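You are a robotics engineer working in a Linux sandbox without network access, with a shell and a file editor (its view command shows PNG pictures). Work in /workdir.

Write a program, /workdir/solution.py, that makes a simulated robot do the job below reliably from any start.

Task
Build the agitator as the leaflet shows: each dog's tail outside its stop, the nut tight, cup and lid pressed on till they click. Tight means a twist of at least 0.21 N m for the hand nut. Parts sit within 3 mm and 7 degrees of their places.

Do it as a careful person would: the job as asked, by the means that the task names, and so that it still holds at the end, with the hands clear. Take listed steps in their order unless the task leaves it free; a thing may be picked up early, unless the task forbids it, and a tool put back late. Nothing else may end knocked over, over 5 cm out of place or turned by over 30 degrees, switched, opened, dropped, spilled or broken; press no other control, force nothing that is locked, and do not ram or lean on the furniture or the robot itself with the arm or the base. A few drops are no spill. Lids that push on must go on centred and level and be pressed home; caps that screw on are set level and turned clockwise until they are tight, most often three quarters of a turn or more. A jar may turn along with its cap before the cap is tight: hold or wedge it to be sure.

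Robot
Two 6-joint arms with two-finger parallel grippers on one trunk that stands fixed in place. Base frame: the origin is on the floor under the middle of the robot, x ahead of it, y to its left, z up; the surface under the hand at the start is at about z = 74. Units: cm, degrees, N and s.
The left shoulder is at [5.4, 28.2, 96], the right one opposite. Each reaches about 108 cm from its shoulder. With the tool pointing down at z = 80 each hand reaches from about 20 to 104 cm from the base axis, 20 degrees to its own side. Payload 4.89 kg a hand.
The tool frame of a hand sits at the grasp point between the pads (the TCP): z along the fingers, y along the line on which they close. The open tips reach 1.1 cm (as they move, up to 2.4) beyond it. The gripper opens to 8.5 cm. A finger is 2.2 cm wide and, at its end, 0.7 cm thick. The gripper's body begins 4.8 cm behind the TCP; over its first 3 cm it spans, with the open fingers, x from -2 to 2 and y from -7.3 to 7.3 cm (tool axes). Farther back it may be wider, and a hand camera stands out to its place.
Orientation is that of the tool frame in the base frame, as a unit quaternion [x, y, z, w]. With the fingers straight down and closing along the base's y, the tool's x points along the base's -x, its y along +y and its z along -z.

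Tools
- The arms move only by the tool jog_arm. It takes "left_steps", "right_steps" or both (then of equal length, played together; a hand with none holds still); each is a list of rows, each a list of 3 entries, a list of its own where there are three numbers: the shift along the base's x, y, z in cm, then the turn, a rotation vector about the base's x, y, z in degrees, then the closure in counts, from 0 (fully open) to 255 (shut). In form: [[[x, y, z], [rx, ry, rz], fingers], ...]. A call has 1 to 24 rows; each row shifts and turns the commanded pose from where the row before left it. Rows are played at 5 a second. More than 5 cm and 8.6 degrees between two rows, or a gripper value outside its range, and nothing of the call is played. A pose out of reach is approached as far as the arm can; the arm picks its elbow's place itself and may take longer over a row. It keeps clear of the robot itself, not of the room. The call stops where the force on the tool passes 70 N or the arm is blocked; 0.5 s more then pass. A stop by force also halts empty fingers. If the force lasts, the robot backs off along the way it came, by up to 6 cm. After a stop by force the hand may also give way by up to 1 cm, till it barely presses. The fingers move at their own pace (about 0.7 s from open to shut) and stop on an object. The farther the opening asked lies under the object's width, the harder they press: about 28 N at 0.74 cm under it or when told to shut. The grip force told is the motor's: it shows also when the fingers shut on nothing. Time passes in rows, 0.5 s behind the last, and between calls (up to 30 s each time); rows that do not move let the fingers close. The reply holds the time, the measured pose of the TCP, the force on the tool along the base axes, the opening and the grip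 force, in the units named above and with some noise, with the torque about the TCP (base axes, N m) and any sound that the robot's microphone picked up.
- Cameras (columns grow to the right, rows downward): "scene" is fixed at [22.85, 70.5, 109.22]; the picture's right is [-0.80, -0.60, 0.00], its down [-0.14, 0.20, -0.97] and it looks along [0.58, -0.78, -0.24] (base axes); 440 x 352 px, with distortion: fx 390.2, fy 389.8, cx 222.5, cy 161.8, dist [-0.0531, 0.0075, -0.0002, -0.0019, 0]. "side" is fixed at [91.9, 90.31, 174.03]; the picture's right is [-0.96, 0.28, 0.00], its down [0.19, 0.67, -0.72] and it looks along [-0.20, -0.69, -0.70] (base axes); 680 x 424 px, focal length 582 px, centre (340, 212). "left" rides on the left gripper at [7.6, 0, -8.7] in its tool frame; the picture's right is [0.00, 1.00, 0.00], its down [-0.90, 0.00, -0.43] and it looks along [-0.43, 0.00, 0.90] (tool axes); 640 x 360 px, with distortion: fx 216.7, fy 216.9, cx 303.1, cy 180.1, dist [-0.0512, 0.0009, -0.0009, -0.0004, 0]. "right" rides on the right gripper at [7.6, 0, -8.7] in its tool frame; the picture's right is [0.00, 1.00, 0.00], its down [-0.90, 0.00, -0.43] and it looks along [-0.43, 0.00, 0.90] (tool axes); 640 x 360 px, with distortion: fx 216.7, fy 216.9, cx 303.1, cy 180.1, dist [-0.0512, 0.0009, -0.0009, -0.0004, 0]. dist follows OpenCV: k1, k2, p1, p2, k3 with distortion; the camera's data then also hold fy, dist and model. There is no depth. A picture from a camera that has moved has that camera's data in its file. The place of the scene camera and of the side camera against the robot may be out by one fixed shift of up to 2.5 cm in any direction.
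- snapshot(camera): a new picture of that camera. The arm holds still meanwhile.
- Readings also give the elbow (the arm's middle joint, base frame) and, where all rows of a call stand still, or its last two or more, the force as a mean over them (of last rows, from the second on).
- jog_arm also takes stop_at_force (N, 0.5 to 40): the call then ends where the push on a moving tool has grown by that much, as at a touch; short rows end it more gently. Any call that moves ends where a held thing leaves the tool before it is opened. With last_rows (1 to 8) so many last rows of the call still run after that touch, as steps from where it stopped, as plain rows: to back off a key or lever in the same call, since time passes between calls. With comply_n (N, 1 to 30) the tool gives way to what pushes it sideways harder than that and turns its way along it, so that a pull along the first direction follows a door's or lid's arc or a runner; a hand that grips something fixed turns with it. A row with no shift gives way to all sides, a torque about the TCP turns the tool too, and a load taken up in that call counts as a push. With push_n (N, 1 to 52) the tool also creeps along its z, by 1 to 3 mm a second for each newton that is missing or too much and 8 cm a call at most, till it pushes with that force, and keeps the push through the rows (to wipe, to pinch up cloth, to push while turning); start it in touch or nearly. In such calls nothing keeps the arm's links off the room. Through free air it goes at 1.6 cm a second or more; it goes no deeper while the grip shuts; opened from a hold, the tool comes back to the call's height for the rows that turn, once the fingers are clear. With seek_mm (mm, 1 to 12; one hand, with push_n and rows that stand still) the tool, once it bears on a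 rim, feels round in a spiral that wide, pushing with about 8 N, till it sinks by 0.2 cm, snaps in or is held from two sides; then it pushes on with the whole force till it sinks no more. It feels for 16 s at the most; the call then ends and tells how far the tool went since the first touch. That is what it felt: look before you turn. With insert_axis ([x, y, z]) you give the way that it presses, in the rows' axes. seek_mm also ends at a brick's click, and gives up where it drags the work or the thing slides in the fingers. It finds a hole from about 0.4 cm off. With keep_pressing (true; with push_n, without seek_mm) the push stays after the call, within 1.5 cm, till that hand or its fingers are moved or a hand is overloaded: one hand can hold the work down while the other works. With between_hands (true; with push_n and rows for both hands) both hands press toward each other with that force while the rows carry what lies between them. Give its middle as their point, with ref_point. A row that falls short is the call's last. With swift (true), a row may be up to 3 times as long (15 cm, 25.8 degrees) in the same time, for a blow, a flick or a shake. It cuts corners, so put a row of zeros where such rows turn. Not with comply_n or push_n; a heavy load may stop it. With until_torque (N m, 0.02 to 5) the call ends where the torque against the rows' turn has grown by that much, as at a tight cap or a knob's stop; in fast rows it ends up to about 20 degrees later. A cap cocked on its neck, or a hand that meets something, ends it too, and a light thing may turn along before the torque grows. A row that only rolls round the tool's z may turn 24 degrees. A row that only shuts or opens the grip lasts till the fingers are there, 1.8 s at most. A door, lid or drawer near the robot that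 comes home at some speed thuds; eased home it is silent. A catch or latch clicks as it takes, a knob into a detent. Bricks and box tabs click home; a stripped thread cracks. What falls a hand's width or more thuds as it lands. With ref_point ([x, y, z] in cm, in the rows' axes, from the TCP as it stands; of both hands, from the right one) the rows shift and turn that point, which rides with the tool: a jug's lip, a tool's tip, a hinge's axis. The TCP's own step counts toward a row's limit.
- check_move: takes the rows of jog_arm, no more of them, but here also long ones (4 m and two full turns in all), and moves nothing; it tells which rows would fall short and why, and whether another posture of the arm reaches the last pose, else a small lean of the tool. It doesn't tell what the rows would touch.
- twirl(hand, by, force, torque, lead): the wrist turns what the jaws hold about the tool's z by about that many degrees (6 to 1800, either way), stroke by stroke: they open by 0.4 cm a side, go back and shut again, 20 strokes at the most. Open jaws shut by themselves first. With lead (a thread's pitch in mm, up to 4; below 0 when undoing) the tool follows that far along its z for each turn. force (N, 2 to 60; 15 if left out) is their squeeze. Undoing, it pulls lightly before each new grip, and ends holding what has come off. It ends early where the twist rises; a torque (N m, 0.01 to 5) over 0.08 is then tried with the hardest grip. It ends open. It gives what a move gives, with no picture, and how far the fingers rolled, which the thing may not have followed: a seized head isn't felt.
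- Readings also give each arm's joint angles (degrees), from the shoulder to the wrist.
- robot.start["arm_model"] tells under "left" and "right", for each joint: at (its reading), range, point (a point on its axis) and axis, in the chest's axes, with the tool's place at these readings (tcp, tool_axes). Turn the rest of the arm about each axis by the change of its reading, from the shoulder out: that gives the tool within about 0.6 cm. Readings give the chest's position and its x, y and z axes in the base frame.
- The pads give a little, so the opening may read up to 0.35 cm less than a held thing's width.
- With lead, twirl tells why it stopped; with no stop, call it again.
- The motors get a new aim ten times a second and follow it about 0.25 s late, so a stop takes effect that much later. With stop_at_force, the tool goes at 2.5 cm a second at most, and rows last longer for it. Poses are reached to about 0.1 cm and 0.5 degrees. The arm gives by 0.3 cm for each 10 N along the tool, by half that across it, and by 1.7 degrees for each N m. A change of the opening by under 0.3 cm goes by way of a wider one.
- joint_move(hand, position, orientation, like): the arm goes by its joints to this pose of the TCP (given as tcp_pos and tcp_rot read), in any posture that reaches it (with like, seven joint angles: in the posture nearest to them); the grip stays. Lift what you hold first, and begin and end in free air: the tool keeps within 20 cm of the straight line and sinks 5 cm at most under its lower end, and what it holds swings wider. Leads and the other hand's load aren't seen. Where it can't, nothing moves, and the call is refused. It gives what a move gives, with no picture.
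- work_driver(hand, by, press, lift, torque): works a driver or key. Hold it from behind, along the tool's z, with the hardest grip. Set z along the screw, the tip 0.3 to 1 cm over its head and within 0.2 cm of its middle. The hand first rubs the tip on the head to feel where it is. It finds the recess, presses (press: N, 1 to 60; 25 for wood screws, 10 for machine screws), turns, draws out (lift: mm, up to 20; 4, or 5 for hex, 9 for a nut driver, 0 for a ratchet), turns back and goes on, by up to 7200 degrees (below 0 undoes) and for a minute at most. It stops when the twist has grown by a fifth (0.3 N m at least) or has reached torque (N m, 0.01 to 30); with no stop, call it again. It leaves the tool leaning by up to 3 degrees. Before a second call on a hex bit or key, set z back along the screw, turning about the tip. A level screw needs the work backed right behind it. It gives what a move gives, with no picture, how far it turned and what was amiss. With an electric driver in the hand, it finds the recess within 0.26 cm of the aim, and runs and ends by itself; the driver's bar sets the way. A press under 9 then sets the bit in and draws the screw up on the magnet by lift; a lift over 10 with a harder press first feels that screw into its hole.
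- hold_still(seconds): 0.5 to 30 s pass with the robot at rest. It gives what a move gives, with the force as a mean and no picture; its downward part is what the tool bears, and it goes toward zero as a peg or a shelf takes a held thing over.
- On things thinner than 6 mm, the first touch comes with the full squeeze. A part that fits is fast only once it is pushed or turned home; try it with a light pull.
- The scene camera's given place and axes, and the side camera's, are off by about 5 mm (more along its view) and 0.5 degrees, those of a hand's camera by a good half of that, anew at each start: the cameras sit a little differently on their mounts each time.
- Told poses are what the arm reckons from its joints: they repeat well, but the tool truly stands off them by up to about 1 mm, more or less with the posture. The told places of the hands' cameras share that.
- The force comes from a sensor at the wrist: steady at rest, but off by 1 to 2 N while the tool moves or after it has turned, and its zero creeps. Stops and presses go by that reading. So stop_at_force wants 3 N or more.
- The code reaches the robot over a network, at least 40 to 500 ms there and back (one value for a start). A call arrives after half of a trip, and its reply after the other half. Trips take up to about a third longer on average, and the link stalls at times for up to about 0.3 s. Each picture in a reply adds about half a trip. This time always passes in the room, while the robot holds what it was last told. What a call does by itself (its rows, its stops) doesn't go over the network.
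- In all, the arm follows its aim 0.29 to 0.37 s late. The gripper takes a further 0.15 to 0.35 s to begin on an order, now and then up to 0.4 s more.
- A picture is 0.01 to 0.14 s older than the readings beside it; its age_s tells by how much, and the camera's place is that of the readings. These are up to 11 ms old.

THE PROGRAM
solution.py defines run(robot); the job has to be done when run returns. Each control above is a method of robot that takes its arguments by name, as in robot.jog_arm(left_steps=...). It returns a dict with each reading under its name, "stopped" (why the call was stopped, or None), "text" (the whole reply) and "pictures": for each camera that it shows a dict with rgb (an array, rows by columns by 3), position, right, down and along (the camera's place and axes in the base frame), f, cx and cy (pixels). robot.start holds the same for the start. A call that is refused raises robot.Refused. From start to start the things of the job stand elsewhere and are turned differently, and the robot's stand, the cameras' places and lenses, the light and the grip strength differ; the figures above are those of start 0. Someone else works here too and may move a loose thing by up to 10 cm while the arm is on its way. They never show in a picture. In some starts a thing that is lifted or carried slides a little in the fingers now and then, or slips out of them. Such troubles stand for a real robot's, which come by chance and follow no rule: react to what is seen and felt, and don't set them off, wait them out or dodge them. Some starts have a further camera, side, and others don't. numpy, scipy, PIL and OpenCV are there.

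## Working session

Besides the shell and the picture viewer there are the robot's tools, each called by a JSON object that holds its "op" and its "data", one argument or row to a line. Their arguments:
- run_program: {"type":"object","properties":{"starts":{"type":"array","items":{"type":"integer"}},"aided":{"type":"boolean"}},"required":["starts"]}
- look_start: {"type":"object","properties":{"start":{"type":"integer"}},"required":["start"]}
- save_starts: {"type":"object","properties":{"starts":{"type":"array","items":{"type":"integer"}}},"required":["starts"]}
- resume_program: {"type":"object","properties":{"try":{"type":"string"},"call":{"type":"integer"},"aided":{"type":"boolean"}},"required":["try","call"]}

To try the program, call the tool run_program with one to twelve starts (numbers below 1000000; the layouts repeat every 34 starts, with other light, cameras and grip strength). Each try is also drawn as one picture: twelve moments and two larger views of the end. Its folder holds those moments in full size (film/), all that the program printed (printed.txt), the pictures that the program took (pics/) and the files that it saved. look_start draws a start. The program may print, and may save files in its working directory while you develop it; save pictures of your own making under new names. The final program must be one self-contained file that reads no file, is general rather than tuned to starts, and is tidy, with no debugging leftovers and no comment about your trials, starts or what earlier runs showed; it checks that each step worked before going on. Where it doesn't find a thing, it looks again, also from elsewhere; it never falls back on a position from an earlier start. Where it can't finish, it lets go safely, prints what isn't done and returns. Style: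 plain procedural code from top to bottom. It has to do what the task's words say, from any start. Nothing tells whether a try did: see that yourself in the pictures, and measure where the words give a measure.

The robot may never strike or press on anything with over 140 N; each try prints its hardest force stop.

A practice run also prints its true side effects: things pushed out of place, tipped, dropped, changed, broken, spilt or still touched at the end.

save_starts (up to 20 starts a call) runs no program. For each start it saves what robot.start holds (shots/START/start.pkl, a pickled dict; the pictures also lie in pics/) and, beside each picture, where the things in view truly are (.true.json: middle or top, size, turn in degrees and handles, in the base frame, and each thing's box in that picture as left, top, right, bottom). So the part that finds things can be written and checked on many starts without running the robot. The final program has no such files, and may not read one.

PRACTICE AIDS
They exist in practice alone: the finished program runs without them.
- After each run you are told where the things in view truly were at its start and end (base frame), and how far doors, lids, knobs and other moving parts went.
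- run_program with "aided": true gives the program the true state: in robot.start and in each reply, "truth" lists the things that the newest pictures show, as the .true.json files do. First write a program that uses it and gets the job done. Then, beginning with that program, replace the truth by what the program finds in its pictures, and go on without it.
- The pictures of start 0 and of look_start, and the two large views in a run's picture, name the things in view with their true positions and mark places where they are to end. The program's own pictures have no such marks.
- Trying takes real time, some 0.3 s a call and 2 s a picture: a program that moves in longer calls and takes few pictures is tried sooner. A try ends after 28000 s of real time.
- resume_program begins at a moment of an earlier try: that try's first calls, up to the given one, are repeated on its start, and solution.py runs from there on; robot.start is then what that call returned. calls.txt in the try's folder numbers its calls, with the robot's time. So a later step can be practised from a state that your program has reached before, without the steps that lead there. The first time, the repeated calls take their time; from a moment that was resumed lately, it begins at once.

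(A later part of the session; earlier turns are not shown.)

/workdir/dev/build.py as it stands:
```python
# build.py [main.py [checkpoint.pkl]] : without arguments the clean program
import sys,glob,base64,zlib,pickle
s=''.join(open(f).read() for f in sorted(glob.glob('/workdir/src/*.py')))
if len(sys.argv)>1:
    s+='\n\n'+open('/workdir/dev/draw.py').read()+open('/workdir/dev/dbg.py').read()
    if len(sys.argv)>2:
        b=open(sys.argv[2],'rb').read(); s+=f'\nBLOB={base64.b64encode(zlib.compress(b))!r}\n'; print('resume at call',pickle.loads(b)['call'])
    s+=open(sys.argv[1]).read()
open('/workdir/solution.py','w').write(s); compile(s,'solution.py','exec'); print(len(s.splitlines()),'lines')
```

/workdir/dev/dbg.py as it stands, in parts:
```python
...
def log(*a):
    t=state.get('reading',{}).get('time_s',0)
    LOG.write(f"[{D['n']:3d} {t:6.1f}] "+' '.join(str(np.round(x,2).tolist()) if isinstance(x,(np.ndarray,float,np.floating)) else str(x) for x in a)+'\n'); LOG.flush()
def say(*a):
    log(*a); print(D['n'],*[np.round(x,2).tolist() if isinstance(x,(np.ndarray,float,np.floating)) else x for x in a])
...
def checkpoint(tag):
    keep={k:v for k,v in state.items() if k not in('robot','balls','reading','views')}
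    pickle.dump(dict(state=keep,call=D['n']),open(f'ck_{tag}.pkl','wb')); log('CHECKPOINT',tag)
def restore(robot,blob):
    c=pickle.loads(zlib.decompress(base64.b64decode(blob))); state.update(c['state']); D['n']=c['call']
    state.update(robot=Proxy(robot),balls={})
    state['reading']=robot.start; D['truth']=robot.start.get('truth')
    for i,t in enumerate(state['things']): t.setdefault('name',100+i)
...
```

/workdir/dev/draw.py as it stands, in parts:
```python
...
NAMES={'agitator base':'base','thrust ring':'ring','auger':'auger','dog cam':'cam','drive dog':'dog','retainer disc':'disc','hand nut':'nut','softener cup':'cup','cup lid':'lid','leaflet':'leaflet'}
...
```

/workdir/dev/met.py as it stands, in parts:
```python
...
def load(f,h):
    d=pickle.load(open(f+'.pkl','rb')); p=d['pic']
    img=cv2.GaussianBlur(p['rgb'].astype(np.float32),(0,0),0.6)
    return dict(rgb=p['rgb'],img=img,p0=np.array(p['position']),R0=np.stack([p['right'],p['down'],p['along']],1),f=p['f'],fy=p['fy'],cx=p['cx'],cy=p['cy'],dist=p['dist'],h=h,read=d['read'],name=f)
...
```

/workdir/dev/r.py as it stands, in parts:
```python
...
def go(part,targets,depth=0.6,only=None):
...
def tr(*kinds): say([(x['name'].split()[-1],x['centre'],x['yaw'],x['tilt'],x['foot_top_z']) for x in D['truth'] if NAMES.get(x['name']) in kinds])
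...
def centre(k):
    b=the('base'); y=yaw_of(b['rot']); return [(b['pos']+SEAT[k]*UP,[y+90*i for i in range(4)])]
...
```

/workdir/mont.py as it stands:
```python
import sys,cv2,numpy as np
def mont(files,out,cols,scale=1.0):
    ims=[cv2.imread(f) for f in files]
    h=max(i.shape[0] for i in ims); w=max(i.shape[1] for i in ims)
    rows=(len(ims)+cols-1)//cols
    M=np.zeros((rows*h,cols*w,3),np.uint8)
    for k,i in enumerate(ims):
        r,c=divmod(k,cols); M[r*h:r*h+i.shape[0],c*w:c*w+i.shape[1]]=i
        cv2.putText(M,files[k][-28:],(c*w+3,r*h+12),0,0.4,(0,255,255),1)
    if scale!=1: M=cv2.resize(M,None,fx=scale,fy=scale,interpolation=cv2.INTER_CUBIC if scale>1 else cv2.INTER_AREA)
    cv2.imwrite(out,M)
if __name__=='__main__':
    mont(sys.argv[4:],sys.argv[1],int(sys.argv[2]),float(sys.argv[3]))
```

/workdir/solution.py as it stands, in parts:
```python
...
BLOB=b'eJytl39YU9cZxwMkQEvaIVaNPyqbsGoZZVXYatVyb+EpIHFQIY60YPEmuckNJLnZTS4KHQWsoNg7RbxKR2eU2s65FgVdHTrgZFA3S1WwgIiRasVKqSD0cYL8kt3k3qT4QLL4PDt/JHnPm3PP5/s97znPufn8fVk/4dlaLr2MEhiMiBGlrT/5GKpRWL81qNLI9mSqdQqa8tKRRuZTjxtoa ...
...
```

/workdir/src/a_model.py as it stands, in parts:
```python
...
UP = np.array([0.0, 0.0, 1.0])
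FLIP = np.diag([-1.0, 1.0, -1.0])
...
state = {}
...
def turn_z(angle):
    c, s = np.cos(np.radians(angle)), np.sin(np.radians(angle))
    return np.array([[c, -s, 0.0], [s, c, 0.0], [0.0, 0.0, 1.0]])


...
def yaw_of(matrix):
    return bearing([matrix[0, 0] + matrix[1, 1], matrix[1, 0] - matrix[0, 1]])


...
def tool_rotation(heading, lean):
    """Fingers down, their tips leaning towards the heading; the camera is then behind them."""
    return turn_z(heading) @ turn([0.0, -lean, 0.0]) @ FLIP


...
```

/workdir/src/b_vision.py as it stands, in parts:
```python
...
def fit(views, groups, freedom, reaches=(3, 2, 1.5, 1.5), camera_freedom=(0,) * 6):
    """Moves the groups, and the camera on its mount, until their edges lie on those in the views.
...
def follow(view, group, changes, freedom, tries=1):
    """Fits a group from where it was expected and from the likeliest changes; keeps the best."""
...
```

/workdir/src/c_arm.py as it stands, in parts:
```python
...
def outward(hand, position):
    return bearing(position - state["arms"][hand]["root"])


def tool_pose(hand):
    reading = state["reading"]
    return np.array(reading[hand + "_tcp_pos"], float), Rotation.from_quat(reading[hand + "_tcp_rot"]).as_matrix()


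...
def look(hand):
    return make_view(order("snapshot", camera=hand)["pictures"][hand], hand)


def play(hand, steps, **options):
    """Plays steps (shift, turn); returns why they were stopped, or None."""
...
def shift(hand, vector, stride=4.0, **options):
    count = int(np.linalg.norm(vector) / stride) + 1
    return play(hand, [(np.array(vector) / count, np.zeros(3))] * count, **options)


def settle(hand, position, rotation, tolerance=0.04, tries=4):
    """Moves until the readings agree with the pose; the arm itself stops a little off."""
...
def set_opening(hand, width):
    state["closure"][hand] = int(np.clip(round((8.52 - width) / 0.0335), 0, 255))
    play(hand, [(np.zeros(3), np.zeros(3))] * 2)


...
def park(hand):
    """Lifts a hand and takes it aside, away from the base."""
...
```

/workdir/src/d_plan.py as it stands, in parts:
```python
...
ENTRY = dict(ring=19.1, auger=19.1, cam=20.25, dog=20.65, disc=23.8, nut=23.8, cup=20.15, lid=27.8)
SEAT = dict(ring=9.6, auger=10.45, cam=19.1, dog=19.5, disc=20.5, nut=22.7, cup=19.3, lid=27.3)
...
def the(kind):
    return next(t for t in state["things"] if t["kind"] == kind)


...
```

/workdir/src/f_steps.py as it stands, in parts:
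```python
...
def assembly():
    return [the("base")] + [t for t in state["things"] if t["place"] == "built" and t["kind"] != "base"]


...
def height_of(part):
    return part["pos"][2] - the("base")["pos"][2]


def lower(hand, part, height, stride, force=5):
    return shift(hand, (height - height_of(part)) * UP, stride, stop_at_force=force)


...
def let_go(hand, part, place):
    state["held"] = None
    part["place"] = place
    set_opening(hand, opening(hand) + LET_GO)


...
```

```bash
cd /workdir && cat dev/rlib.py - > dev/r.py <<'E'
def twist(h): return float(np.dot(state['reading'][h+'_ft_torque'],tool_pose(h)[1][:,2]))
def nut(): return [(x['yaw']) for x in D['truth'] if NAMES.get(x['name']) in('base','disc','nut')]
def run(robot):
    restore(robot,BLOB)
    h='right'; pos,R=tool_pose(h)
    set_opening(h,3.5); settle(h,pos+.55*UP,turn_z(-20)@R); look(h); say(nut(),twist(h))
    set_opening(h,-1); say(twist(h))
    play(h,[(np.zeros(3),np.zeros(3))]*8,push_n=12,keep_pressing=True); say(twist(h),state['reading'][h+'_wrist_force'])
    for k in range(16):
        s=play(h,[(np.zeros(3),np.array([0,0,-2.]))]*2+[(np.zeros(3),np.zeros(3))]*2,push_n=12,keep_pressing=True); r=state['reading']; look(h)
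        say(k,s,'tw',twist(h),'yaw',yaw_of(tool_pose(h)[1]@FLIP),r[h+'_wrist_force'][2],nut(),{a:b for a,b in r.items() if 'sound' in a or 'heard' in a})
    log(r['text'])
E
python dev/build.py dev/r.py runs/013_start0/ck_snug.pkl
```

```text
resume at call 328
962 lines
```

{"op": "resume_program", "data": {
  "try": "013_start0",
  "call": 328,
  "aided": true
}}

```text
start 0: the program ran to its end; ended at 660 s after 37 calls; force stops 0; side effects: agit nut is still touched; picture: runs/014_start0/film.png
truly, at the start (base frame, cm): agitator base middle [82.8, -3.6, 86.8], turned -92.0 degrees; thrust ring middle [72.4, 15.2, 75.3], turned -92.0 degrees; auger middle [93.0, 27.3, 79.7], turned -91.0 degrees; dog cam middle [71.8, -27.4, 75.7], turned 166.0 degrees; drive dog middle [65.7, -33.7, 75.8], turned 94.0 degrees; drive dog middle [72.5, -41.2, 75.8], turned -54.0 degrees; drive dog middle [69.5, -34.5, 75.8], turned -10.0 degrees; drive dog middle [83.0, -47.0, 75.8], turned 165.0 degrees; retainer disc middle [71.1, 25.0, 76.0], turned 134.0 degrees; hand nut middle [72.1, 36.0, 75.7], turned 169.0 degrees; softener cup middle [86.3, -24.6, 79.1], turned 174.0 degrees; cup lid middle [84.9, -36.8, 76.1], turned 0.0 degrees
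truly, at the end (base frame, cm): agitator base middle [82.9, -3.7, 86.8], turned -97.0 degrees; thrust ring middle [82.9, -3.8, 84.8], turned -111.0 degrees; auger middle [82.9, -3.7, 90.1], turned -116.0 degrees; dog cam middle [82.9, -3.7, 94.7], turned 172.0 degrees; drive dog middle [80.2, -3.9, 95.2], turned 174.0 degrees; drive dog middle [82.7, -1.0, 95.2], turned 82.0 degrees; retainer disc middle [82.9, -3.7, 96.4], turned -164.0 degrees; hand nut middle [82.9, -3.7, 98.3], turned 97.0 degrees; softener cup middle [86.3, -24.6, 79.1], turned 174.0 degrees; cup lid middle [84.9, -36.8, 76.1], turned 0.0 degrees; agitator kit board middle [90.8, -3.8, 74.9], turned -92.0 degrees; leaflet middle [107.3, -26.8, 88.2], turned -92.0 degrees
331 [-97.0, -164.0, 138.0] -0.0
332 -0.0
333 -0.01 [1.9, -0.1, 11.6]
335 0 None tw -0.1 yaw 43.43 11.5 [-97.0, -164.0, 134.0] {}
337 1 None tw -0.14 yaw 39.73 12.8 [-97.0, -164.0, 130.0] {}
339 2 None tw -0.16 yaw 35.64 10.3 [-97.0, -164.0, 128.0] {}
341 3 None tw -0.15 yaw 31.47 10.3 [-97.0, -164.0, 128.0] {}
343 4 None tw -0.06 yaw 27.41 10.9 [-97.0, -164.0, 128.0] {}
345 5 None tw -0.14 yaw 23.43 12.4 [-97.0, -164.0, 128.0] {}
347 6 None tw -0.19 yaw 19.7 13.0 [-97.0, -164.0, 126.0] {}
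349 7 None tw -0.23 yaw 15.63 12.2 [-97.0, -164.0, 123.0] {}
351 8 None tw -0.23 yaw 11.93 11.9 [-97.0, -164.0, 120.0] {}
353 9 None tw -0.16 yaw 7.57 10.6 [-97.0, -164.0, 117.0] {}
355 10 None tw -0.13 yaw 3.67 12.5 [-97.0, -164.0, 113.0] {}
357 11 None tw -0.14 yaw -0.46 12.2 [-97.0, -164.0, 109.0] {}
359 12 None tw -0.14 yaw -4.7 11.6 [-97.0, -164.0, 105.0] {}
361 13 None tw -0.13 yaw -8.49 11.9 [-97.0, -164.0, 101.0] {}
363 14 None tw -0.35 yaw -11.93 12.1 [-97.0, -164.0, 98.0] {}
365 15 None tw -0.36 yaw -15.98 10.6 [-97.0, -164.0, 97.0] {}
```

```bash
cd /workdir && cat dev/rlib.py - > dev/r.py <<'E'
def twist(h): return float(np.dot(state['reading'][h+'_ft_torque'],tool_pose(h)[1][:,2]))
def nut(): return [(x['yaw']) for x in D['truth'] if NAMES.get(x['name']) in('base','nut')]
def run(robot):
    restore(robot,BLOB)
    h='right'; pos,R=tool_pose(h); pos=pos+.55*UP
    set_opening(h,3.5); settle(h,pos,R)
    for T in (.12,.16,.2,.24,.28,.32,.36,.4,.45,.5,.6,.7):
        set_opening(h,-1); y0=yaw_of(tool_pose(h)[1]@FLIP)
        play(h,[(np.zeros(3),np.zeros(3))]*5,push_n=14,keep_pressing=True); t0=twist(h)
        s=play(h,[(np.zeros(3),np.array([0,0,-2.]))]*24,push_n=14,until_torque=T); r=state['reading']; look(h)
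        say(T,(s or '')[:18],'tw',t0,twist(h),'turned',yaw_of(tool_pose(h)[1]@FLIP)-y0,r[h+'_wrist_force'][2],nut(),[l for l in r['text'].split('\n') if 'ound' in l or 'eard' in l or 'crack' in l])
        set_opening(h,3.5); settle(h,pos,R,.08,2)
    log(r['text'])
E
python dev/build.py dev/r.py runs/013_start0/ck_snug.pkl
```

```text
resume at call 328
963 lines
```

{"op": "resume_program", "data": {
  "try": "013_start0",
  "call": 328,
  "aided": true
}}

```text
start 0: the program ran to its end; ended at 752 s after 76 calls; force stops 0; side effects: none; picture: runs/015_start0/film.png
truly, at the start (base frame, cm): agitator base middle [82.8, -3.6, 86.8], turned -92.0 degrees; thrust ring middle [72.4, 15.2, 75.3], turned -92.0 degrees; auger middle [93.0, 27.3, 79.7], turned -91.0 degrees; dog cam middle [71.8, -27.4, 75.7], turned 166.0 degrees; drive dog middle [65.7, -33.7, 75.8], turned 94.0 degrees; drive dog middle [72.5, -41.2, 75.8], turned -54.0 degrees; drive dog middle [69.5, -34.5, 75.8], turned -10.0 degrees; drive dog middle [83.0, -47.0, 75.8], turned 165.0 degrees; retainer disc middle [71.1, 25.0, 76.0], turned 134.0 degrees; hand nut middle [72.1, 36.0, 75.7], turned 169.0 degrees; softener cup middle [86.3, -24.6, 79.1], turned 174.0 degrees; cup lid middle [84.9, -36.8, 76.1], turned 0.0 degrees
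truly, at the end (base frame, cm): agitator base middle [82.9, -3.7, 86.8], turned -97.0 degrees; thrust ring middle [82.9, -3.8, 84.8], turned -111.0 degrees; auger middle [82.9, -3.7, 90.1], turned -116.0 degrees; dog cam middle [83.0, -3.7, 94.7], turned 172.0 degrees; drive dog middle [80.2, -4.0, 95.2], turned 175.0 degrees; drive dog middle [82.8, -1.0, 95.2], turned 82.0 degrees; drive dog middle [83.2, -6.5, 95.2], turned -97.0 degrees; retainer disc middle [82.9, -3.7, 96.4], turned -164.0 degrees; hand nut middle [82.9, -3.7, 98.3], turned 92.0 degrees; softener cup middle [86.3, -24.6, 79.1], turned 174.0 degrees; cup lid middle [84.9, -36.8, 76.1], turned 0.0 degrees; agitator kit board middle [90.8, -3.8, 74.9], turned -92.0 degrees; leaflet middle [107.3, -26.8, 88.2], turned -92.0 degrees
334 0.12 stopped in row 3 ( tw -0.03 0.11 turned -4.64 0.1 [-97.0, 133.0] []
340 0.16 stopped in row 5 ( tw 0.03 0.1 turned -4.48 1.2 [-97.0, 133.0] []
346 0.2 stopped in row 5 ( tw 0.03 0.13 turned -7.25 1.0 [-97.0, 130.0] []
352 0.24 stopped in row 6 ( tw 0.01 0.15 turned -9.77 1.1 [-97.0, 128.0] []
358 0.28 stopped in row 7 ( tw 0.02 0.17 turned -11.72 0.6 [-97.0, 126.0] []
364 0.32 stopped in row 10  tw 0.01 0.18 turned -16.74 0.8 [-97.0, 122.0] []
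370 0.36 stopped in row 11  tw -0.02 0.06 turned -19.61 0.5 [-97.0, 120.0] []
376 0.4 stopped in row 24  tw -0.02 0.18 turned -46.28 1.1 [-97.0, 95.0] []
382 0.45 stopped in row 6 ( tw 0.07 0.19 turned -9.93 0.1 [-97.0, 95.0] []
388 0.5 stopped in row 7 ( tw 0.02 0.15 turned -11.36 1.0 [-97.0, 95.0] []
394 0.6  tw 0.08 -0.39 turned -47.23 14.0 [-97.0, 92.0] []
401 0.7  tw 0.01 -0.37 turned -47.41 13.0 [-97.0, 92.0] []
```

```bash
cd /workdir
cat dev/rlib.py - > dev/r.py <<'E'
def heard(): return [l for l in state['reading']['text'].split('\n') if not l.startswith(('left','right','chest','time'))], [k for k in state['reading'] if not k.startswith(('left','right','chest','time'))]
def run(robot):
    restore(robot,BLOB); D['n']=404
    h='right'; shift(h,5*UP); v=look(h); b=the('base'); n=the('nut'); n['pos']=b['pos']+22.6*UP; n['rot']=np.eye(3)
    follow(v,[t for t in assembly() if t['kind'] not in ('dog','cam')],np.array([(0,0,0,0,0,a) for a in range(-10,10)],float),(.5,.5,.1,0,0,3))
    p=the('cup'); plan=go(p,centre('cup'),.3); h=plan['hand']; look(h); tr('cup','auger','base'); checkpoint('cup_in')
    say(lower(h,p,SEAT['cup']-1.5,0.1,4),height_of(p),heard()); look(h); tr('cup','auger','base'); checkpoint('cup_touch')
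    let_go(h,p,'built'); shift(h,5*UP); v=look(h); fit([v],[[p]],(.3,.3,.3,3,3,0)); tr('cup','auger','base'); checkpoint('cup_free')
    state['closure'][h]=255; spot=b['pos'].copy(); spot[2]=p['pos'][2]+5.4; R=tool_rotation(outward(h,spot),8); pos=spot-2.41*R[:,2]
    settle(h,pos+5*UP,R); say(shift(h,-4.3*UP,.4,stop_at_force=4)); say(shift(h,-2*UP,.1,stop_at_force=4),tool_pose(h)[0]-pos); checkpoint('cup_press')
    for k in range(14):
        s=shift(h,-.15*UP); r=state['reading']; say(s,tool_pose(h)[0]-pos,r[h+'_wrist_force'],heard())
        if r[h+'_wrist_force'][2]>45: break
    shift(h,7*UP); v=look(h); fit([v],[[p]],(.3,.3,.3,3,3,0)); tr('cup','auger','base'); checkpoint('cup')
E
python dev/build.py dev/r.py runs/013_start0/ck_snug.pkl
```

```text
resume at call 328
964 lines
```

{"op": "resume_program", "data": {
  "try": "015_start0",
  "call": 404,
  "aided": true
}}

```text
start 0: the program ran to its end; ended at 807 s after 43 calls; force stops 0; side effects: none; picture: runs/016_start0/film.png
truly, at the start (base frame, cm): agitator base middle [82.8, -3.6, 86.8], turned -92.0 degrees; thrust ring middle [72.4, 15.2, 75.3], turned -92.0 degrees; auger middle [93.0, 27.3, 79.7], turned -91.0 degrees; dog cam middle [71.8, -27.4, 75.7], turned 166.0 degrees; drive dog middle [65.7, -33.7, 75.8], turned 94.0 degrees; drive dog middle [72.5, -41.2, 75.8], turned -54.0 degrees; drive dog middle [69.5, -34.5, 75.8], turned -10.0 degrees; drive dog middle [83.0, -47.0, 75.8], turned 165.0 degrees; retainer disc middle [71.1, 25.0, 76.0], turned 134.0 degrees; hand nut middle [72.1, 36.0, 75.7], turned 169.0 degrees; softener cup middle [86.3, -24.6, 79.1], turned 174.0 degrees; cup lid middle [84.9, -36.8, 76.1], turned 0.0 degrees
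truly, at the end (base frame, cm): agitator base middle [82.9, -3.7, 86.8], turned -97.0 degrees; thrust ring middle [82.8, -3.7, 84.8], turned -110.0 degrees; auger middle [82.9, -3.7, 90.1], turned -116.0 degrees; dog cam middle [82.9, -3.7, 94.7], turned 173.0 degrees; drive dog middle [80.2, -4.0, 95.2], turned 175.0 degrees; drive dog middle [82.7, -1.0, 95.2], turned 83.0 degrees; retainer disc middle [82.9, -3.7, 96.4], turned -164.0 degrees; hand nut middle [82.9, -3.7, 98.3], turned 92.0 degrees; softener cup middle [82.9, -3.7, 98.7], turned -174.0 degrees; cup lid middle [84.9, -36.8, 76.1], turned 0.0 degrees; agitator kit board middle [90.8, -3.8, 74.9], turned -92.0 degrees; leaflet middle [107.3, -26.8, 88.2], turned -92.0 degrees
, 99.0], -174.0, 1, [94.7, 103.3])]
424 stopped in row 7 (right hand): the force on the tool changed by as much as was asked; the commanded pose now lies on the row's line, as far along as the tool got 19.57 (['heard: snap', "stopped in row 7 (right hand): the force on the tool changed by as much as was asked; the commanded pose now lies on the row's line, as far along as the tool got"], ['stopped', 'text', 'heard', 'stopped in row 7 (right hand)', 'truth', 'pictures'])
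425 [('base', [82.9, -3.7, 86.8], -97.0, 0, [74.9, 98.7]), ('auger', [82.9, -3.7, 90.2], -116.0, 0, [85.3, 95.1]), ('cup', [82.9, -3.8, 98.7], -174.0, 0, [94.4, 103.0])]
428 [('base', [82.9, -3.7, 86.8], -97.0, 0, [74.9, 98.7]), ('auger', [82.9, -3.7, 90.1], -116.0, 0, [85.3, 95.0]), ('cup', [82.9, -3.7, 98.7], -174.0, 0, [94.4, 102.9])]
430 None
431 stopped in row 11 (right hand): the force on the tool changed by as much as was asked; the commanded pose now lies on the row's line, as far along as the tool got [-0.03, -0.0, 0.12]
432 None [-0.03, -0.0, 0.12] [0.3, 0.0, 3.9] ([], ['stopped', 'text', 'truth', 'pictures'])
433 None [-0.04, -0.0, 0.11] [0.3, 0.2, 5.5] ([], ['stopped', 'text', 'truth', 'pictures'])
434 None [-0.05, -0.01, 0.1] [0.2, 0.2, 7.3] ([], ['stopped', 'text', 'truth', 'pictures'])
435 None [-0.06, -0.01, 0.09] [0.8, 0.3, 10.5] ([], ['stopped', 'text', 'truth', 'pictures'])
436 None [-0.04, -0.0, 0.09] [0.1, -0.2, 12.4] ([], ['stopped', 'text', 'truth', 'pictures'])
437 None [-0.06, -0.01, 0.08] [0.6, 0.0, 15.6] ([], ['stopped', 'text', 'truth', 'pictures'])
438 None [-0.05, 0.01, 0.08] [-0.4, -0.4, 17.3] ([], ['stopped', 'text', 'truth', 'pictures'])
439 None [-0.07, -0.01, 0.07] [0.4, -0.1, 20.4] ([], ['stopped', 'text', 'truth', 'pictures'])
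440 None [-0.04, 0.01, 0.07] [-0.8, -1.1, 22.0] ([], ['stopped', 'text', 'truth', 'pictures'])
441 None [-0.06, -0.0, 0.07] [0.2, -0.4, 23.3] ([], ['stopped', 'text', 'truth', 'pictures'])
442 None [-0.07, -0.01, 0.07] [0.1, -0.2, 26.5] ([], ['stopped', 'text', 'truth', 'pictures'])
443 None [-0.05, -0.01, 0.05] [-0.2, -0.4, 29.9] ([], ['stopped', 'text', 'truth', 'pictures'])
444 None [-0.06, -0.02, 0.05] [-0.1, -0.4, 31.0] ([], ['stopped', 'text', 'truth', 'pictures'])
445 None [-0.03, 0.01, 0.05] [-1.5, -1.1, 32.9] ([], ['stopped', 'text', 'truth', 'pictures'])
447 [('base', [82.9, -3.7, 86.8], -97.0, 0, [74.9, 98.7]), ('auger', [82.9, -3.7, 90.1], -116.0, 0, [85.3, 95.0]), ('cup', [82.9, -3.7, 98.7], -174.0, 0, [94.4, 102.9])]
```

```bash
cd /workdir && cut -c1-250 runs/016_start0/log.txt | grep -v "^left\|^right\|^chest" | head -60
```

```text
[405  753.5]    jog_arm r 2 [0.0, 0.0, 5.0] [0.0, 0.0, 0.0] 255  -> [82.9, -3.59, 104.68] F [-0.3, -0.1, -0.1] T [0.02, -0.03, 0.01] w 0.0 19.9  
[406  753.5] look 001 right noise 1.3 mount [7.73, 0.0, -8.68]
[406  753.5] fit 001 base table by [0.07, -0.11, 0.02] [0.0, 0.0, -5.5] at [82.87, -3.74, 74.87] [0.0, 0.0] -97.1 agree [0.65, 363.0]  err [-0.03, -0.04, -0.03] -0.1 tilt 0
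[406  753.5] cup {'cost': 4.7, 'hand': 'right', 'way': (None, 0, 4.53, 0.44), 'lean': 15, 'pick': -2.8, 'put': 11.5, 'target': 0}
[407  758.0]    jog_arm r 15 [3.03, -25.52, -14.93] [7.9, -11.7, -69.7] 181  -> [85.97, -29.16, 89.74] F [4.1, -0.3, -0.1] T [0.1, 0.57, 0.06] w 2.48 0.0  
[408  758.0] look 002 right noise 1.12 mount [7.68, -0.09, -8.65]
[408  758.0] fit 002 cup table by [0.0, 0.01, 0.0] [0.0, 0.0, 0.0] at [86.35, -24.58, 74.9] [0.0, 0.0] 174.0 agree [0.8, 241.0]  err [0.05, 0.02, 0.0] 0.0 tilt 0
[409  759.3]    jog_arm r 1 [-0.04, 0.06, -3.79] [-0.0, 0.1, 0.2] 181  -> [85.88, -29.09, 85.89] F [4.1, -0.1, 0.0] T [0.06, 0.59, 0.03] w 2.48 0.0  
[410  759.3] look 003 right noise 1.12 mount [7.61, -0.05, -8.67]
[410  759.3] fit 003 cup table by [0.0, 0.0, 0.02] [0.0, 0.0, 0.1] at [86.35, -24.58, 74.92] [0.0, 0.0] 174.1 agree [0.79, 214.0]  err [0.05, 0.02, 0.02] 0.1 tilt 0
[411  762.0]    jog_arm r 8 [0.0, 0.0, -2.12] [0.0, 0.0, 0.0] 181 {'stop_at_force': 6} -> [85.94, -29.11, 83.86] F [0.0, -0.1, 0.1] T [0.02, 0.01, 0.0] w 2.48 0.0  
[412  763.9]    jog_arm r 2 [0.0, 0.0, 0.0] [0.0, 0.0, 0.0] 255  -> [85.94, -29.11, 83.85] F [0.1, -0.1, 0.0] T [-0.07, 0.01, -0.01] w 0.48 25.3  
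[413  765.3]    jog_arm r 3 [0.0, 0.0, 1.0] [0.0, 0.0, 0.0] 255  -> [85.93, -29.14, 84.78] F [-0.2, 0.2, -1.3] T [-0.06, -0.05, -0.05] w 0.48 25.5  
[414  765.3] look 004 right noise 1.06 mount [7.64, -0.02, -8.73]
[414  765.3] fit 004 cup hand by [0.22, 0.16, 0.17] [1.3, -0.1, -1.3] at [86.56, -24.46, 76.03] [1.3, -0.2] 172.8 agree [0.78, 165.0]  err [-0.04, 0.14, 0.13] 1.8 tilt 1
[415  769.1]    jog_arm r 13 [-2.56, 20.91, 24.25] [-1.3, -0.0, 14.1] 255  -> [83.34, -8.26, 109.08] F [-1.0, -0.2, -1.1] T [0.0, -0.18, 0.0] w 0.48 25.3  
[416  769.1] look 005 right noise 1.05 mount [7.66, 0.0, -8.67]
[416  769.1] fit 005 base table by [0.04, 0.05, 0.05] [0.0, 0.0, 0.0] at [82.91, -3.68, 74.91] [0.0, 0.0] -97.1 agree [0.63, 295.0]  err [0.01, 0.02, 0.01] -0.1 tilt 0
[416  769.1] fit 005 cup hand by [0.01, 0.02, -0.0] [0.2, -0.1, 0.0] at [82.83, -3.71, 100.24] [0.5, -0.0] -172.9 agree [0.82, 165.0]  err [-0.07, 0.09, 0.14] 1.1 tilt 1
[417  770.8]    jog_arm r 1 [0.09, 0.1, 0.04] [-0.5, 0.0, 0.0] 255  -> [83.43, -8.16, 109.09] F [-0.7, -0.5, -1.1] T [0.03, -0.13, -0.01] w 0.48 25.6  
[418  773.6]    jog_arm r 10 [0.0, 0.0, -4.63] [0.0, 0.0, 0.0] 255 {'stop_at_force': 6} -> [83.42, -8.1, 104.52] F [0.1, -0.1, -0.6] T [-0.02, 0.02, 0.01] w 0.48 25.7  
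[418  773.6] CHECKPOINT cup_over
[419  773.6] look 006 right noise 1.08 mount [7.67, -0.04, -8.67]
[419  773.6] fit 006 base table by [-0.05, -0.06, -0.01] [0.0, 0.0, -0.2] at [82.86, -3.75, 74.9] [0.0, 0.0] -97.3 agree [0.77, 143.0]  err [-0.04, -0.05, 0.0] -0.3 tilt 0
[419  773.6] fit 006 cup hand by [0.01, -0.03, -0.02] [0.0, 0.0, -0.0] at [82.91, -3.69, 95.61] [-0.2, 0.0] -172.9 agree [0.85, 164.0]  err [0.01, 0.01, 0.11] 1.1 tilt 0
[420  775.2]    jog_arm r 1 [-0.05, -0.09, -0.17] [0.2, -0.0, 0.0] 255  -> [83.39, -8.25, 104.34] F [0.1, 0.3, -0.9] T [-0.07, 0.01, 0.0] w 0.48 25.6  
[421  776.2]    jog_arm r 1 [-0.01, 0.04, 0.01] [0.1, -0.0, 0.0] 255  -> [83.37, -8.24, 104.32] F [-0.1, -0.1, -1.0] T [-0.01, -0.01, 0.01] w 0.48 25.2  
[422  778.4]    jog_arm r 7 [0.0, 0.0, -0.7] [0.0, 0.0, 0.0] 255 {'stop_at_force': 4} -> [83.36, -8.19, 103.64] F [0.1, 0.3, -0.1] T [-0.09, 0.03, 0.0] w 0.48 25.2  
[422  778.4] inserted 19.87
[423  778.4] look 007 right noise 1.09 mount [7.66, -0.02, -8.66]
[423  778.4] [('base', [82.9, -3.7, 86.8], -97.0, 0, [74.9, 98.7]), ('auger', [82.9, -3.7, 90.1], -116.0, 0, [85.3, 95.0]), ('cup', [82.9, -3.7, 99.0], -174.0, 1, [94.7, 103.3])]
[423  778.4] CHECKPOINT cup_in
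[424  780.7]    jog_arm r 21 [0.0, 0.0, -2.07] [0.0, 0.0, 0.0] 255 {'stop_at_force': 4} -> [83.35, -8.24, 103.34] F [0.0, -0.3, 0.4] T [0.0, -0.1, 0.0] w 0.48 25.7 STOP stopped in row 7 (right hand): the force on the tool changed by as much as was as
[424  780.7] stopped in row 7 (right hand): the force on the tool changed by as much as was asked; the commanded pose now lies on the row's line, as far along as the tool got 19.57 (['heard: snap', "stopped in row 7 (right hand): the force on the too
[425  780.7] look 008 right noise 1.07 mount [7.64, -0.02, -8.68]
[425  780.7] [('base', [82.9, -3.7, 86.8], -97.0, 0, [74.9, 98.7]), ('auger', [82.9, -3.7, 90.2], -116.0, 0, [85.3, 95.1]), ('cup', [82.9, -3.8, 98.7], -174.0, 0, [94.4, 103.0])]
[425  780.7] CHECKPOINT cup_touch
[426  782.6]    jog_arm r 2 [0.0, 0.0, 0.0] [0.0, 0.0, 0.0] 224  -> [83.35, -8.24, 103.34] F [-0.5, -0.2, 0.2] T [0.03, -0.05, 0.0] w 1.0 0.1  
[427  783.8]    jog_arm r 2 [0.0, 0.0, 5.0] [0.0, 0.0, 0.0] 224  -> [83.33, -8.19, 108.33] F [-0.5, 0.2, -0.5] T [-0.02, -0.09, -0.03] w 1.0 0.1  
[428  783.8] look 009 right noise 1.12 mount [7.64, -0.04, -8.7]
[428  783.8] fit 009 cup built by [0.05, 0.08, -0.05] [-0.5, 0.1, -0.0] at [82.91, -3.65, 94.42] [-0.1, -0.1] -173.0 agree [0.83, 233.0]  err [0.01, 0.05, 0.02] 1.0 tilt 0
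[428  783.8] [('base', [82.9, -3.7, 86.8], -97.0, 0, [74.9, 98.7]), ('auger', [82.9, -3.7, 90.1], -116.0, 0, [85.3, 95.0]), ('cup', [82.9, -3.7, 98.7], -174.0, 0, [94.4, 102.9])]
[428  783.8] CHECKPOINT cup_free
[429  785.5]    jog_arm r 3 [-0.77, 4.29, -1.12] [-1.1, 6.9, 14.8] 255  -> [82.55, -3.89, 107.26] F [-1.0, -0.4, -0.2] T [0.06, -0.18, -0.01] w 0.0 22.5  
[430  788.5]    jog_arm r 11 [0.0, 0.0, -4.3] [0.0, 0.0, 0.0] 255 {'stop_at_force': 4} -> [82.54, -3.91, 102.96] F [-0.1, 0.4, -0.3] T [-0.05, 0.0, -0.01] w 0.0 22.1  
[430  788.5] None
[431  791.3]    jog_arm r 21 [0.0, 0.0, -2.0] [0.0, 0.0, 0.0] 255 {'stop_at_force': 4} -> [82.53, -3.9, 102.33] F [0.6, 0.0, 0.6] T [0.02, 0.03, 0.01] w 0.0 17.8 STOP stopped in row 11 (right hand): the force on the tool changed by as much as was ask
[431  791.3] stopped in row 11 (right hand): the force on the tool changed by as much as was asked; the commanded pose now lies on the row's line, as far along as the tool got [-0.03, -0.0, 0.12]
[431  791.3] CHECKPOINT cup_press
[432  792.3]    jog_arm r 1 [0.0, 0.0, -0.15] [0.0, 0.0, 0.0] 255  -> [82.53, -3.9, 102.33] F [0.3, 0.0, 3.9] T [0.0, 0.01, 0.01] w 0.0 18.1  
[432  792.3] None [-0.03, -0.0, 0.12] [0.3, 0.0, 3.9] ([], ['stopped', 'text', 'truth', 'pictures'])
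[433  793.3]    jog_arm r 1 [0.0, 0.0, -0.15] [0.0, 0.0, 0.0] 255  -> [82.52, -3.9, 102.32] F [0.3, 0.2, 5.5] T [-0.04, 0.03, 0.0] w 0.0 18.1  
[433  793.3] None [-0.04, -0.0, 0.11] [0.3, 0.2, 5.5] ([], ['stopped', 'text', 'truth', 'pictures'])
[434  794.3]    jog_arm r 1 [0.0, 0.0, -0.15] [0.0, 0.0, 0.0] 255  -> [82.51, -3.91, 102.31] F [0.2, 0.2, 7.3] T [-0.03, 0.01, -0.01] w 0.0 18.5  
[434  794.3] None [-0.05, -0.01, 0.1] [0.2, 0.2, 7.3] ([], ['stopped', 'text', 'truth', 'pictures'])
[435  795.4]    jog_arm r 1 [0.0, 0.0, -0.15] [0.0, 0.0, 0.0] 255  -> [82.5, -3.91, 102.3] F [0.8, 0.3, 10.5] T [-0.06, 0.11, 0.0] w 0.0 18.4  
[435  795.4] None [-0.06, -0.01, 0.09] [0.8, 0.3, 10.5] ([], ['stopped', 'text', 'truth', 'pictures'])
[436  796.4]    jog_arm r 1 [0.0, 0.0, -0.15] [0.0, 0.0, 0.0] 255  -> [82.52, -3.9, 102.3] F [0.1, -0.2, 12.4] T [-0.08, 0.11, -0.01] w 0.0 17.7  
[436  796.4] None [-0.04, -0.0, 0.09] [0.1, -0.2, 12.4] ([], ['stopped', 'text', 'truth', 'pictures'])
[437  797.4]    jog_arm r 1 [0.0, 0.0, -0.15] [0.0, 0.0, 0.0] 255  -> [82.5, -3.91, 102.29] F [0.6, 0.0, 15.6] T [-0.05, 0.13, 0.0] w 0.0 17.6  
```

```bash
cd /workdir && cat dev/rlib.py - > dev/r.py <<'E'
def heard(): return state['reading'].get('heard')
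def run(robot):
    restore(robot,BLOB); ENTRY['lid']=28.0; b=the('base')
    p=the('lid'); plan=go(p,centre('lid'),.1); h=plan['hand']; look(h); tr('cup','lid'); checkpoint('lid_in')
    say(bool(lower(h,p,SEAT['lid']-1.5,0.1,4)),height_of(p),heard()); look(h); tr('cup','lid'); checkpoint('lid_touch')
    for k in range(8):
        s=shift(h,-.2*UP); r=state['reading']; say(s,height_of(p),r[h+'_wrist_force'],heard())
    let_go(h,p,'built'); shift(h,6*UP); v=look(h); fit([v],[[p]],(.3,.3,.3,3,3,0)); tr('cup','lid','base'); park(h); checkpoint('lid')
E
python dev/build.py dev/r.py runs/016_start0/ck_cup.pkl
```

```text
resume at call 447
958 lines
```

{"op": "resume_program", "data": {
  "try": "016_start0",
  "call": 447,
  "aided": true
}}

```text
start 0: the program ran to its end; ended at 848 s after 29 calls; force stops 0; side effects: none; picture: runs/017_start0/film.png
truly, at the start (base frame, cm): agitator base middle [82.8, -3.6, 86.8], turned -92.0 degrees; thrust ring middle [72.4, 15.2, 75.3], turned -92.0 degrees; auger middle [93.0, 27.3, 79.7], turned -91.0 degrees; dog cam middle [71.8, -27.4, 75.7], turned 166.0 degrees; drive dog middle [65.7, -33.7, 75.8], turned 94.0 degrees; drive dog middle [72.5, -41.2, 75.8], turned -54.0 degrees; drive dog middle [69.5, -34.5, 75.8], turned -10.0 degrees; drive dog middle [83.0, -47.0, 75.8], turned 165.0 degrees; retainer disc middle [71.1, 25.0, 76.0], turned 134.0 degrees; hand nut middle [72.1, 36.0, 75.7], turned 169.0 degrees; softener cup middle [86.3, -24.6, 79.1], turned 174.0 degrees; cup lid middle [84.9, -36.8, 76.1], turned 0.0 degrees
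truly, at the end (base frame, cm): agitator base middle [82.9, -3.7, 86.8], turned -97.0 degrees; thrust ring middle [82.8, -3.8, 84.8], turned -110.0 degrees; auger middle [82.9, -3.7, 90.1], turned -116.0 degrees; dog cam middle [82.9, -3.7, 94.7], turned 173.0 degrees; drive dog middle [80.2, -4.0, 95.2], turned 175.0 degrees; drive dog middle [82.7, -1.0, 95.2], turned 83.0 degrees; retainer disc middle [82.9, -3.7, 96.4], turned -164.0 degrees; hand nut middle [82.9, -3.7, 98.3], turned 92.0 degrees; softener cup middle [82.9, -3.7, 98.7], turned -174.0 degrees; cup lid middle [82.9, -3.7, 103.5], turned 38.0 degrees
447 lid {'cost': 6.4, 'hand': 'right', 'way': (None, 0, 0, 2.6), 'lean': 20, 'pick': -11.2, 'put': 26.5, 'target': 0}
461 inserted 27.94
462 [('cup', [82.9, -3.7, 98.7], -174.0, 0, [94.4, 102.9]), ('lid', [83.0, -3.8, 104.2], 38.0, 2, [102.8, 105.5])]
463 True 27.42 None
464 [('cup', [82.9, -3.7, 98.7], -174.0, 0, [94.4, 102.9]), ('lid', [82.9, -3.7, 103.6], 38.0, 0, [102.4, 104.9])]
465 None 27.42 [-0.3, 0.8, 3.4] None
466 None 27.4 [-0.6, 0.7, 6.5] None
467 None 27.39 [-0.5, 0.5, 10.0] None
468 None 27.36 [0.0, 0.5, 13.2] None
469 None 27.27 [-0.8, 2.0, 14.8] snap
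470 None 27.27 [-0.3, 1.2, 18.0] None
471 None 27.27 [-0.8, 1.9, 20.8] None
472 None 27.26 [-0.3, 0.5, 23.5] None
475 [('base', [82.9, -3.7, 86.8], -97.0, 0, [74.9, 98.7]), ('cup', [82.9, -3.7, 98.7], -174.0, 0, [94.4, 102.9]), ('lid', [82.9, -3.7, 103.5], 38.0, 0, [102.3, 104.7])]
```

```bash
cd /workdir
python - <<'E'
import pickle,json,numpy as np,cv2
for s in range(34):
    d=pickle.load(open(f'shots/{s}/start.pkl','rb'))
    T=json.load(open(f'shots/{s}/pics/000_scene.true.json'))['things']
    for c in ('left','right','side'):
        try: T+=json.load(open(f'shots/{s}/pics/000_{c}.true.json'))['things']
        except: pass
    b=[t for t in T if t['name']=='agitator base'][0]; l=[t for t in T if t['name']=='leaflet']; bo=[t for t in T if 'board' in t['name']]
    print(s,b['centre'],b['yaw'],b['foot_top_z'],'L',np.round(d['left_tcp_pos']),'R',np.round(d['right_tcp_pos']),list(d['pictures']), l and l[0]['centre'], bo and (bo[0]['centre'],bo[0].get('size')))
E
```

```text
0 [82.8, -3.6, 86.8] -92.0 [74.9, 98.7] L [ 64.  26. 102.] R [ 64. -37. 113.] ['scene', 'right', 'left', 'side'] [] []
1 [84.7, 0.4, 86.8] -89.0 [74.9, 98.7] L [ 61.  18. 105.] R [ 50. -25. 112.] ['scene', 'right', 'left', 'side'] [] []
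2 [78.7, -6.3, 86.8] -91.0 [74.9, 98.7] L [ 54.  14. 110.] R [ 56. -29. 107.] ['scene', 'right', 'left', 'side'] [] []
3 [81.0, -0.5, 86.8] -85.0 [74.9, 98.7] L [ 54.  14. 106.] R [ 56. -34. 109.] ['scene', 'right', 'left', 'side'] [] []
4 [80.8, 0.5, 86.8] -90.0 [74.9, 98.7] L [ 69.  32. 104.] R [ 53. -19. 109.] ['scene', 'right', 'left', 'side'] [] []
5 [82.6, -15.4, 86.8] -90.0 [74.9, 98.7] L [ 47.   7. 113.] R [ 45. -39. 108.] ['scene', 'right', 'left', 'side'] [] []
6 [86.3, -6.4, 86.8] -85.0 [74.9, 98.7] L [ 55.  12. 109.] R [ 56. -40. 102.] ['scene', 'right', 'left', 'side'] [] []
7 [83.8, -1.8, 86.8] -90.0 [74.9, 98.7] L [ 55.  10. 111.] R [ 54. -42. 110.] ['scene', 'right', 'left', 'side'] [] []
8 [86.7, -7.3, 86.8] -87.0 [74.9, 98.7] L [ 61.  14. 105.] R [ 64. -41. 108.] ['scene', 'right', 'left', 'side'] [] []
9 [86.3, -4.4, 86.8] -89.0 [74.9, 98.7] L [ 57.  16. 106.] R [ 66. -35. 102.] ['scene', 'right', 'left', 'side'] [] []
10 [81.1, -5.3, 86.8] -93.0 [74.9, 98.7] L [ 59.  23. 105.] R [ 53. -30. 109.] ['scene', 'right', 'left', 'side'] [] []
11 [78.1, -1.0, 86.8] -89.0 [74.9, 98.7] L [ 54.  16. 111.] R [ 54. -32. 107.] ['scene', 'right', 'left', 'side'] [] []
12 [78.7, 5.9, 86.8] -92.0 [74.9, 98.7] L [ 53.  19. 107.] R [ 51. -23. 113.] ['scene', 'right', 'left', 'side'] [] []
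13 [81.4, 2.2, 86.8] -91.0 [74.9, 98.7] L [ 61.  19. 102.] R [ 65. -40. 102.] ['scene', 'right', 'left', 'side'] [] ([89.4, 2.1, 74.9], [90.0, 54.0, 1.7])
14 [79.6, -1.7, 86.8] -91.0 [74.9, 98.7] L [ 62.  23. 106.] R [ 53. -34. 110.] ['scene', 'right', 'left', 'side'] [] []
15 [85.6, -4.0, 86.8] -94.0 [74.9, 98.7] L [ 66.  29. 105.] R [ 61. -29. 112.] ['scene', 'right', 'left', 'side'] [] []
16 [78.3, -1.3, 86.8] -90.0 [74.9, 98.7] L [ 59.  20. 111.] R [ 63. -40. 103.] ['scene', 'right', 'left', 'side'] [] []
17 [79.0, -8.0, 86.8] -92.0 [74.9, 98.7] L [ 60.  15. 110.] R [ 65. -48. 112.] ['scene', 'right', 'left', 'side'] [] []
18 [87.2, 2.9, 86.8] -90.0 [74.9, 98.7] L [ 57.  26. 111.] R [ 52. -20. 108.] ['scene', 'right', 'left', 'side'] [] []
19 [86.7, 5.0, 86.8] -89.0 [74.9, 98.7] L [ 58.  28. 107.] R [ 55. -28. 103.] ['scene', 'right', 'left', 'side'] [] []
20 [78.5, 1.1, 86.8] -88.0 [74.9, 98.7] L [ 57.  21. 107.] R [ 61. -27. 104.] ['scene', 'right', 'left', 'side'] [] []
21 [78.8, -9.7, 86.8] -88.0 [74.9, 98.7] L [ 57.  18. 111.] R [ 65. -37. 109.] ['scene', 'right', 'left', 'side'] [] []
22 [79.8, -11.3, 86.8] -94.0 [74.9, 98.7] L [ 55.  13. 110.] R [ 63. -42. 103.] ['scene', 'right', 'left', 'side'] [103.2, -35.6, 88.2] []
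23 [85.2, 4.7, 86.8] -95.0 [74.9, 98.7] L [ 59.  26. 105.] R [ 49. -27. 112.] ['scene', 'right', 'left', 'side'] [] []
24 [88.3, -9.3, 86.8] -89.0 [74.9, 98.7] L [ 55.   9. 102.] R [ 64. -43. 104.] ['scene', 'right', 'left', 'side'] [] []
25 [83.4, -4.4, 86.8] -88.0 [74.9, 98.7] L [ 55.  12. 112.] R [ 49. -27. 109.] ['scene', 'right', 'left', 'side'] [] []
26 [81.2, -0.6, 86.8] -93.0 [74.9, 98.7] L [ 60.  25. 102.] R [ 60. -29. 108.] ['scene', 'right', 'left', 'side'] [] []
27 [78.6, -13.7, 86.8] -88.0 [74.9, 98.7] L [ 47.   2. 111.] R [ 49. -43. 105.] ['scene', 'right', 'left', 'side'] [] []
28 [79.4, 9.6, 86.8] -87.0 [74.9, 98.7] L [ 62.  24. 110.] R [ 65. -25. 104.] ['scene', 'right', 'left', 'side'] [] []
29 [79.7, 6.1, 86.8] -86.0 [74.9, 98.7] L [ 53.  17. 108.] R [ 62. -34. 110.] ['scene', 'right', 'left', 'side'] [] []
30 [80.6, -0.5, 86.8] -95.0 [74.9, 98.7] L [ 54.  15. 107.] R [ 52. -33. 104.] ['scene', 'right', 'left', 'side'] [] []
31 [80.7, 2.4, 86.8] -90.0 [74.9, 98.7] L [ 60.  19. 110.] R [ 53. -18. 106.] ['scene', 'right', 'left', 'side'] [] []
32 [52.1, 62.8, 86.8] -46.0 [74.9, 98.7] L [ 31.  78. 110.] R [ 47.   6. 108.] ['scene', 'right', 'left', 'side'] [] []
33 [85.1, -7.0, 86.8] -88.0 [74.9, 98.7] L [ 54.  14. 107.] R [ 60. -31. 110.] ['scene', 'right', 'left', 'side'] [] []
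```

```bash
cd /workdir && python mont.py m.png 4 0.75 $(for s in 1 5 9 14 20 32; do echo shots/$s/pics/000_left.png shots/$s/pics/000_right.png; done)
```

```text
(no output)
```

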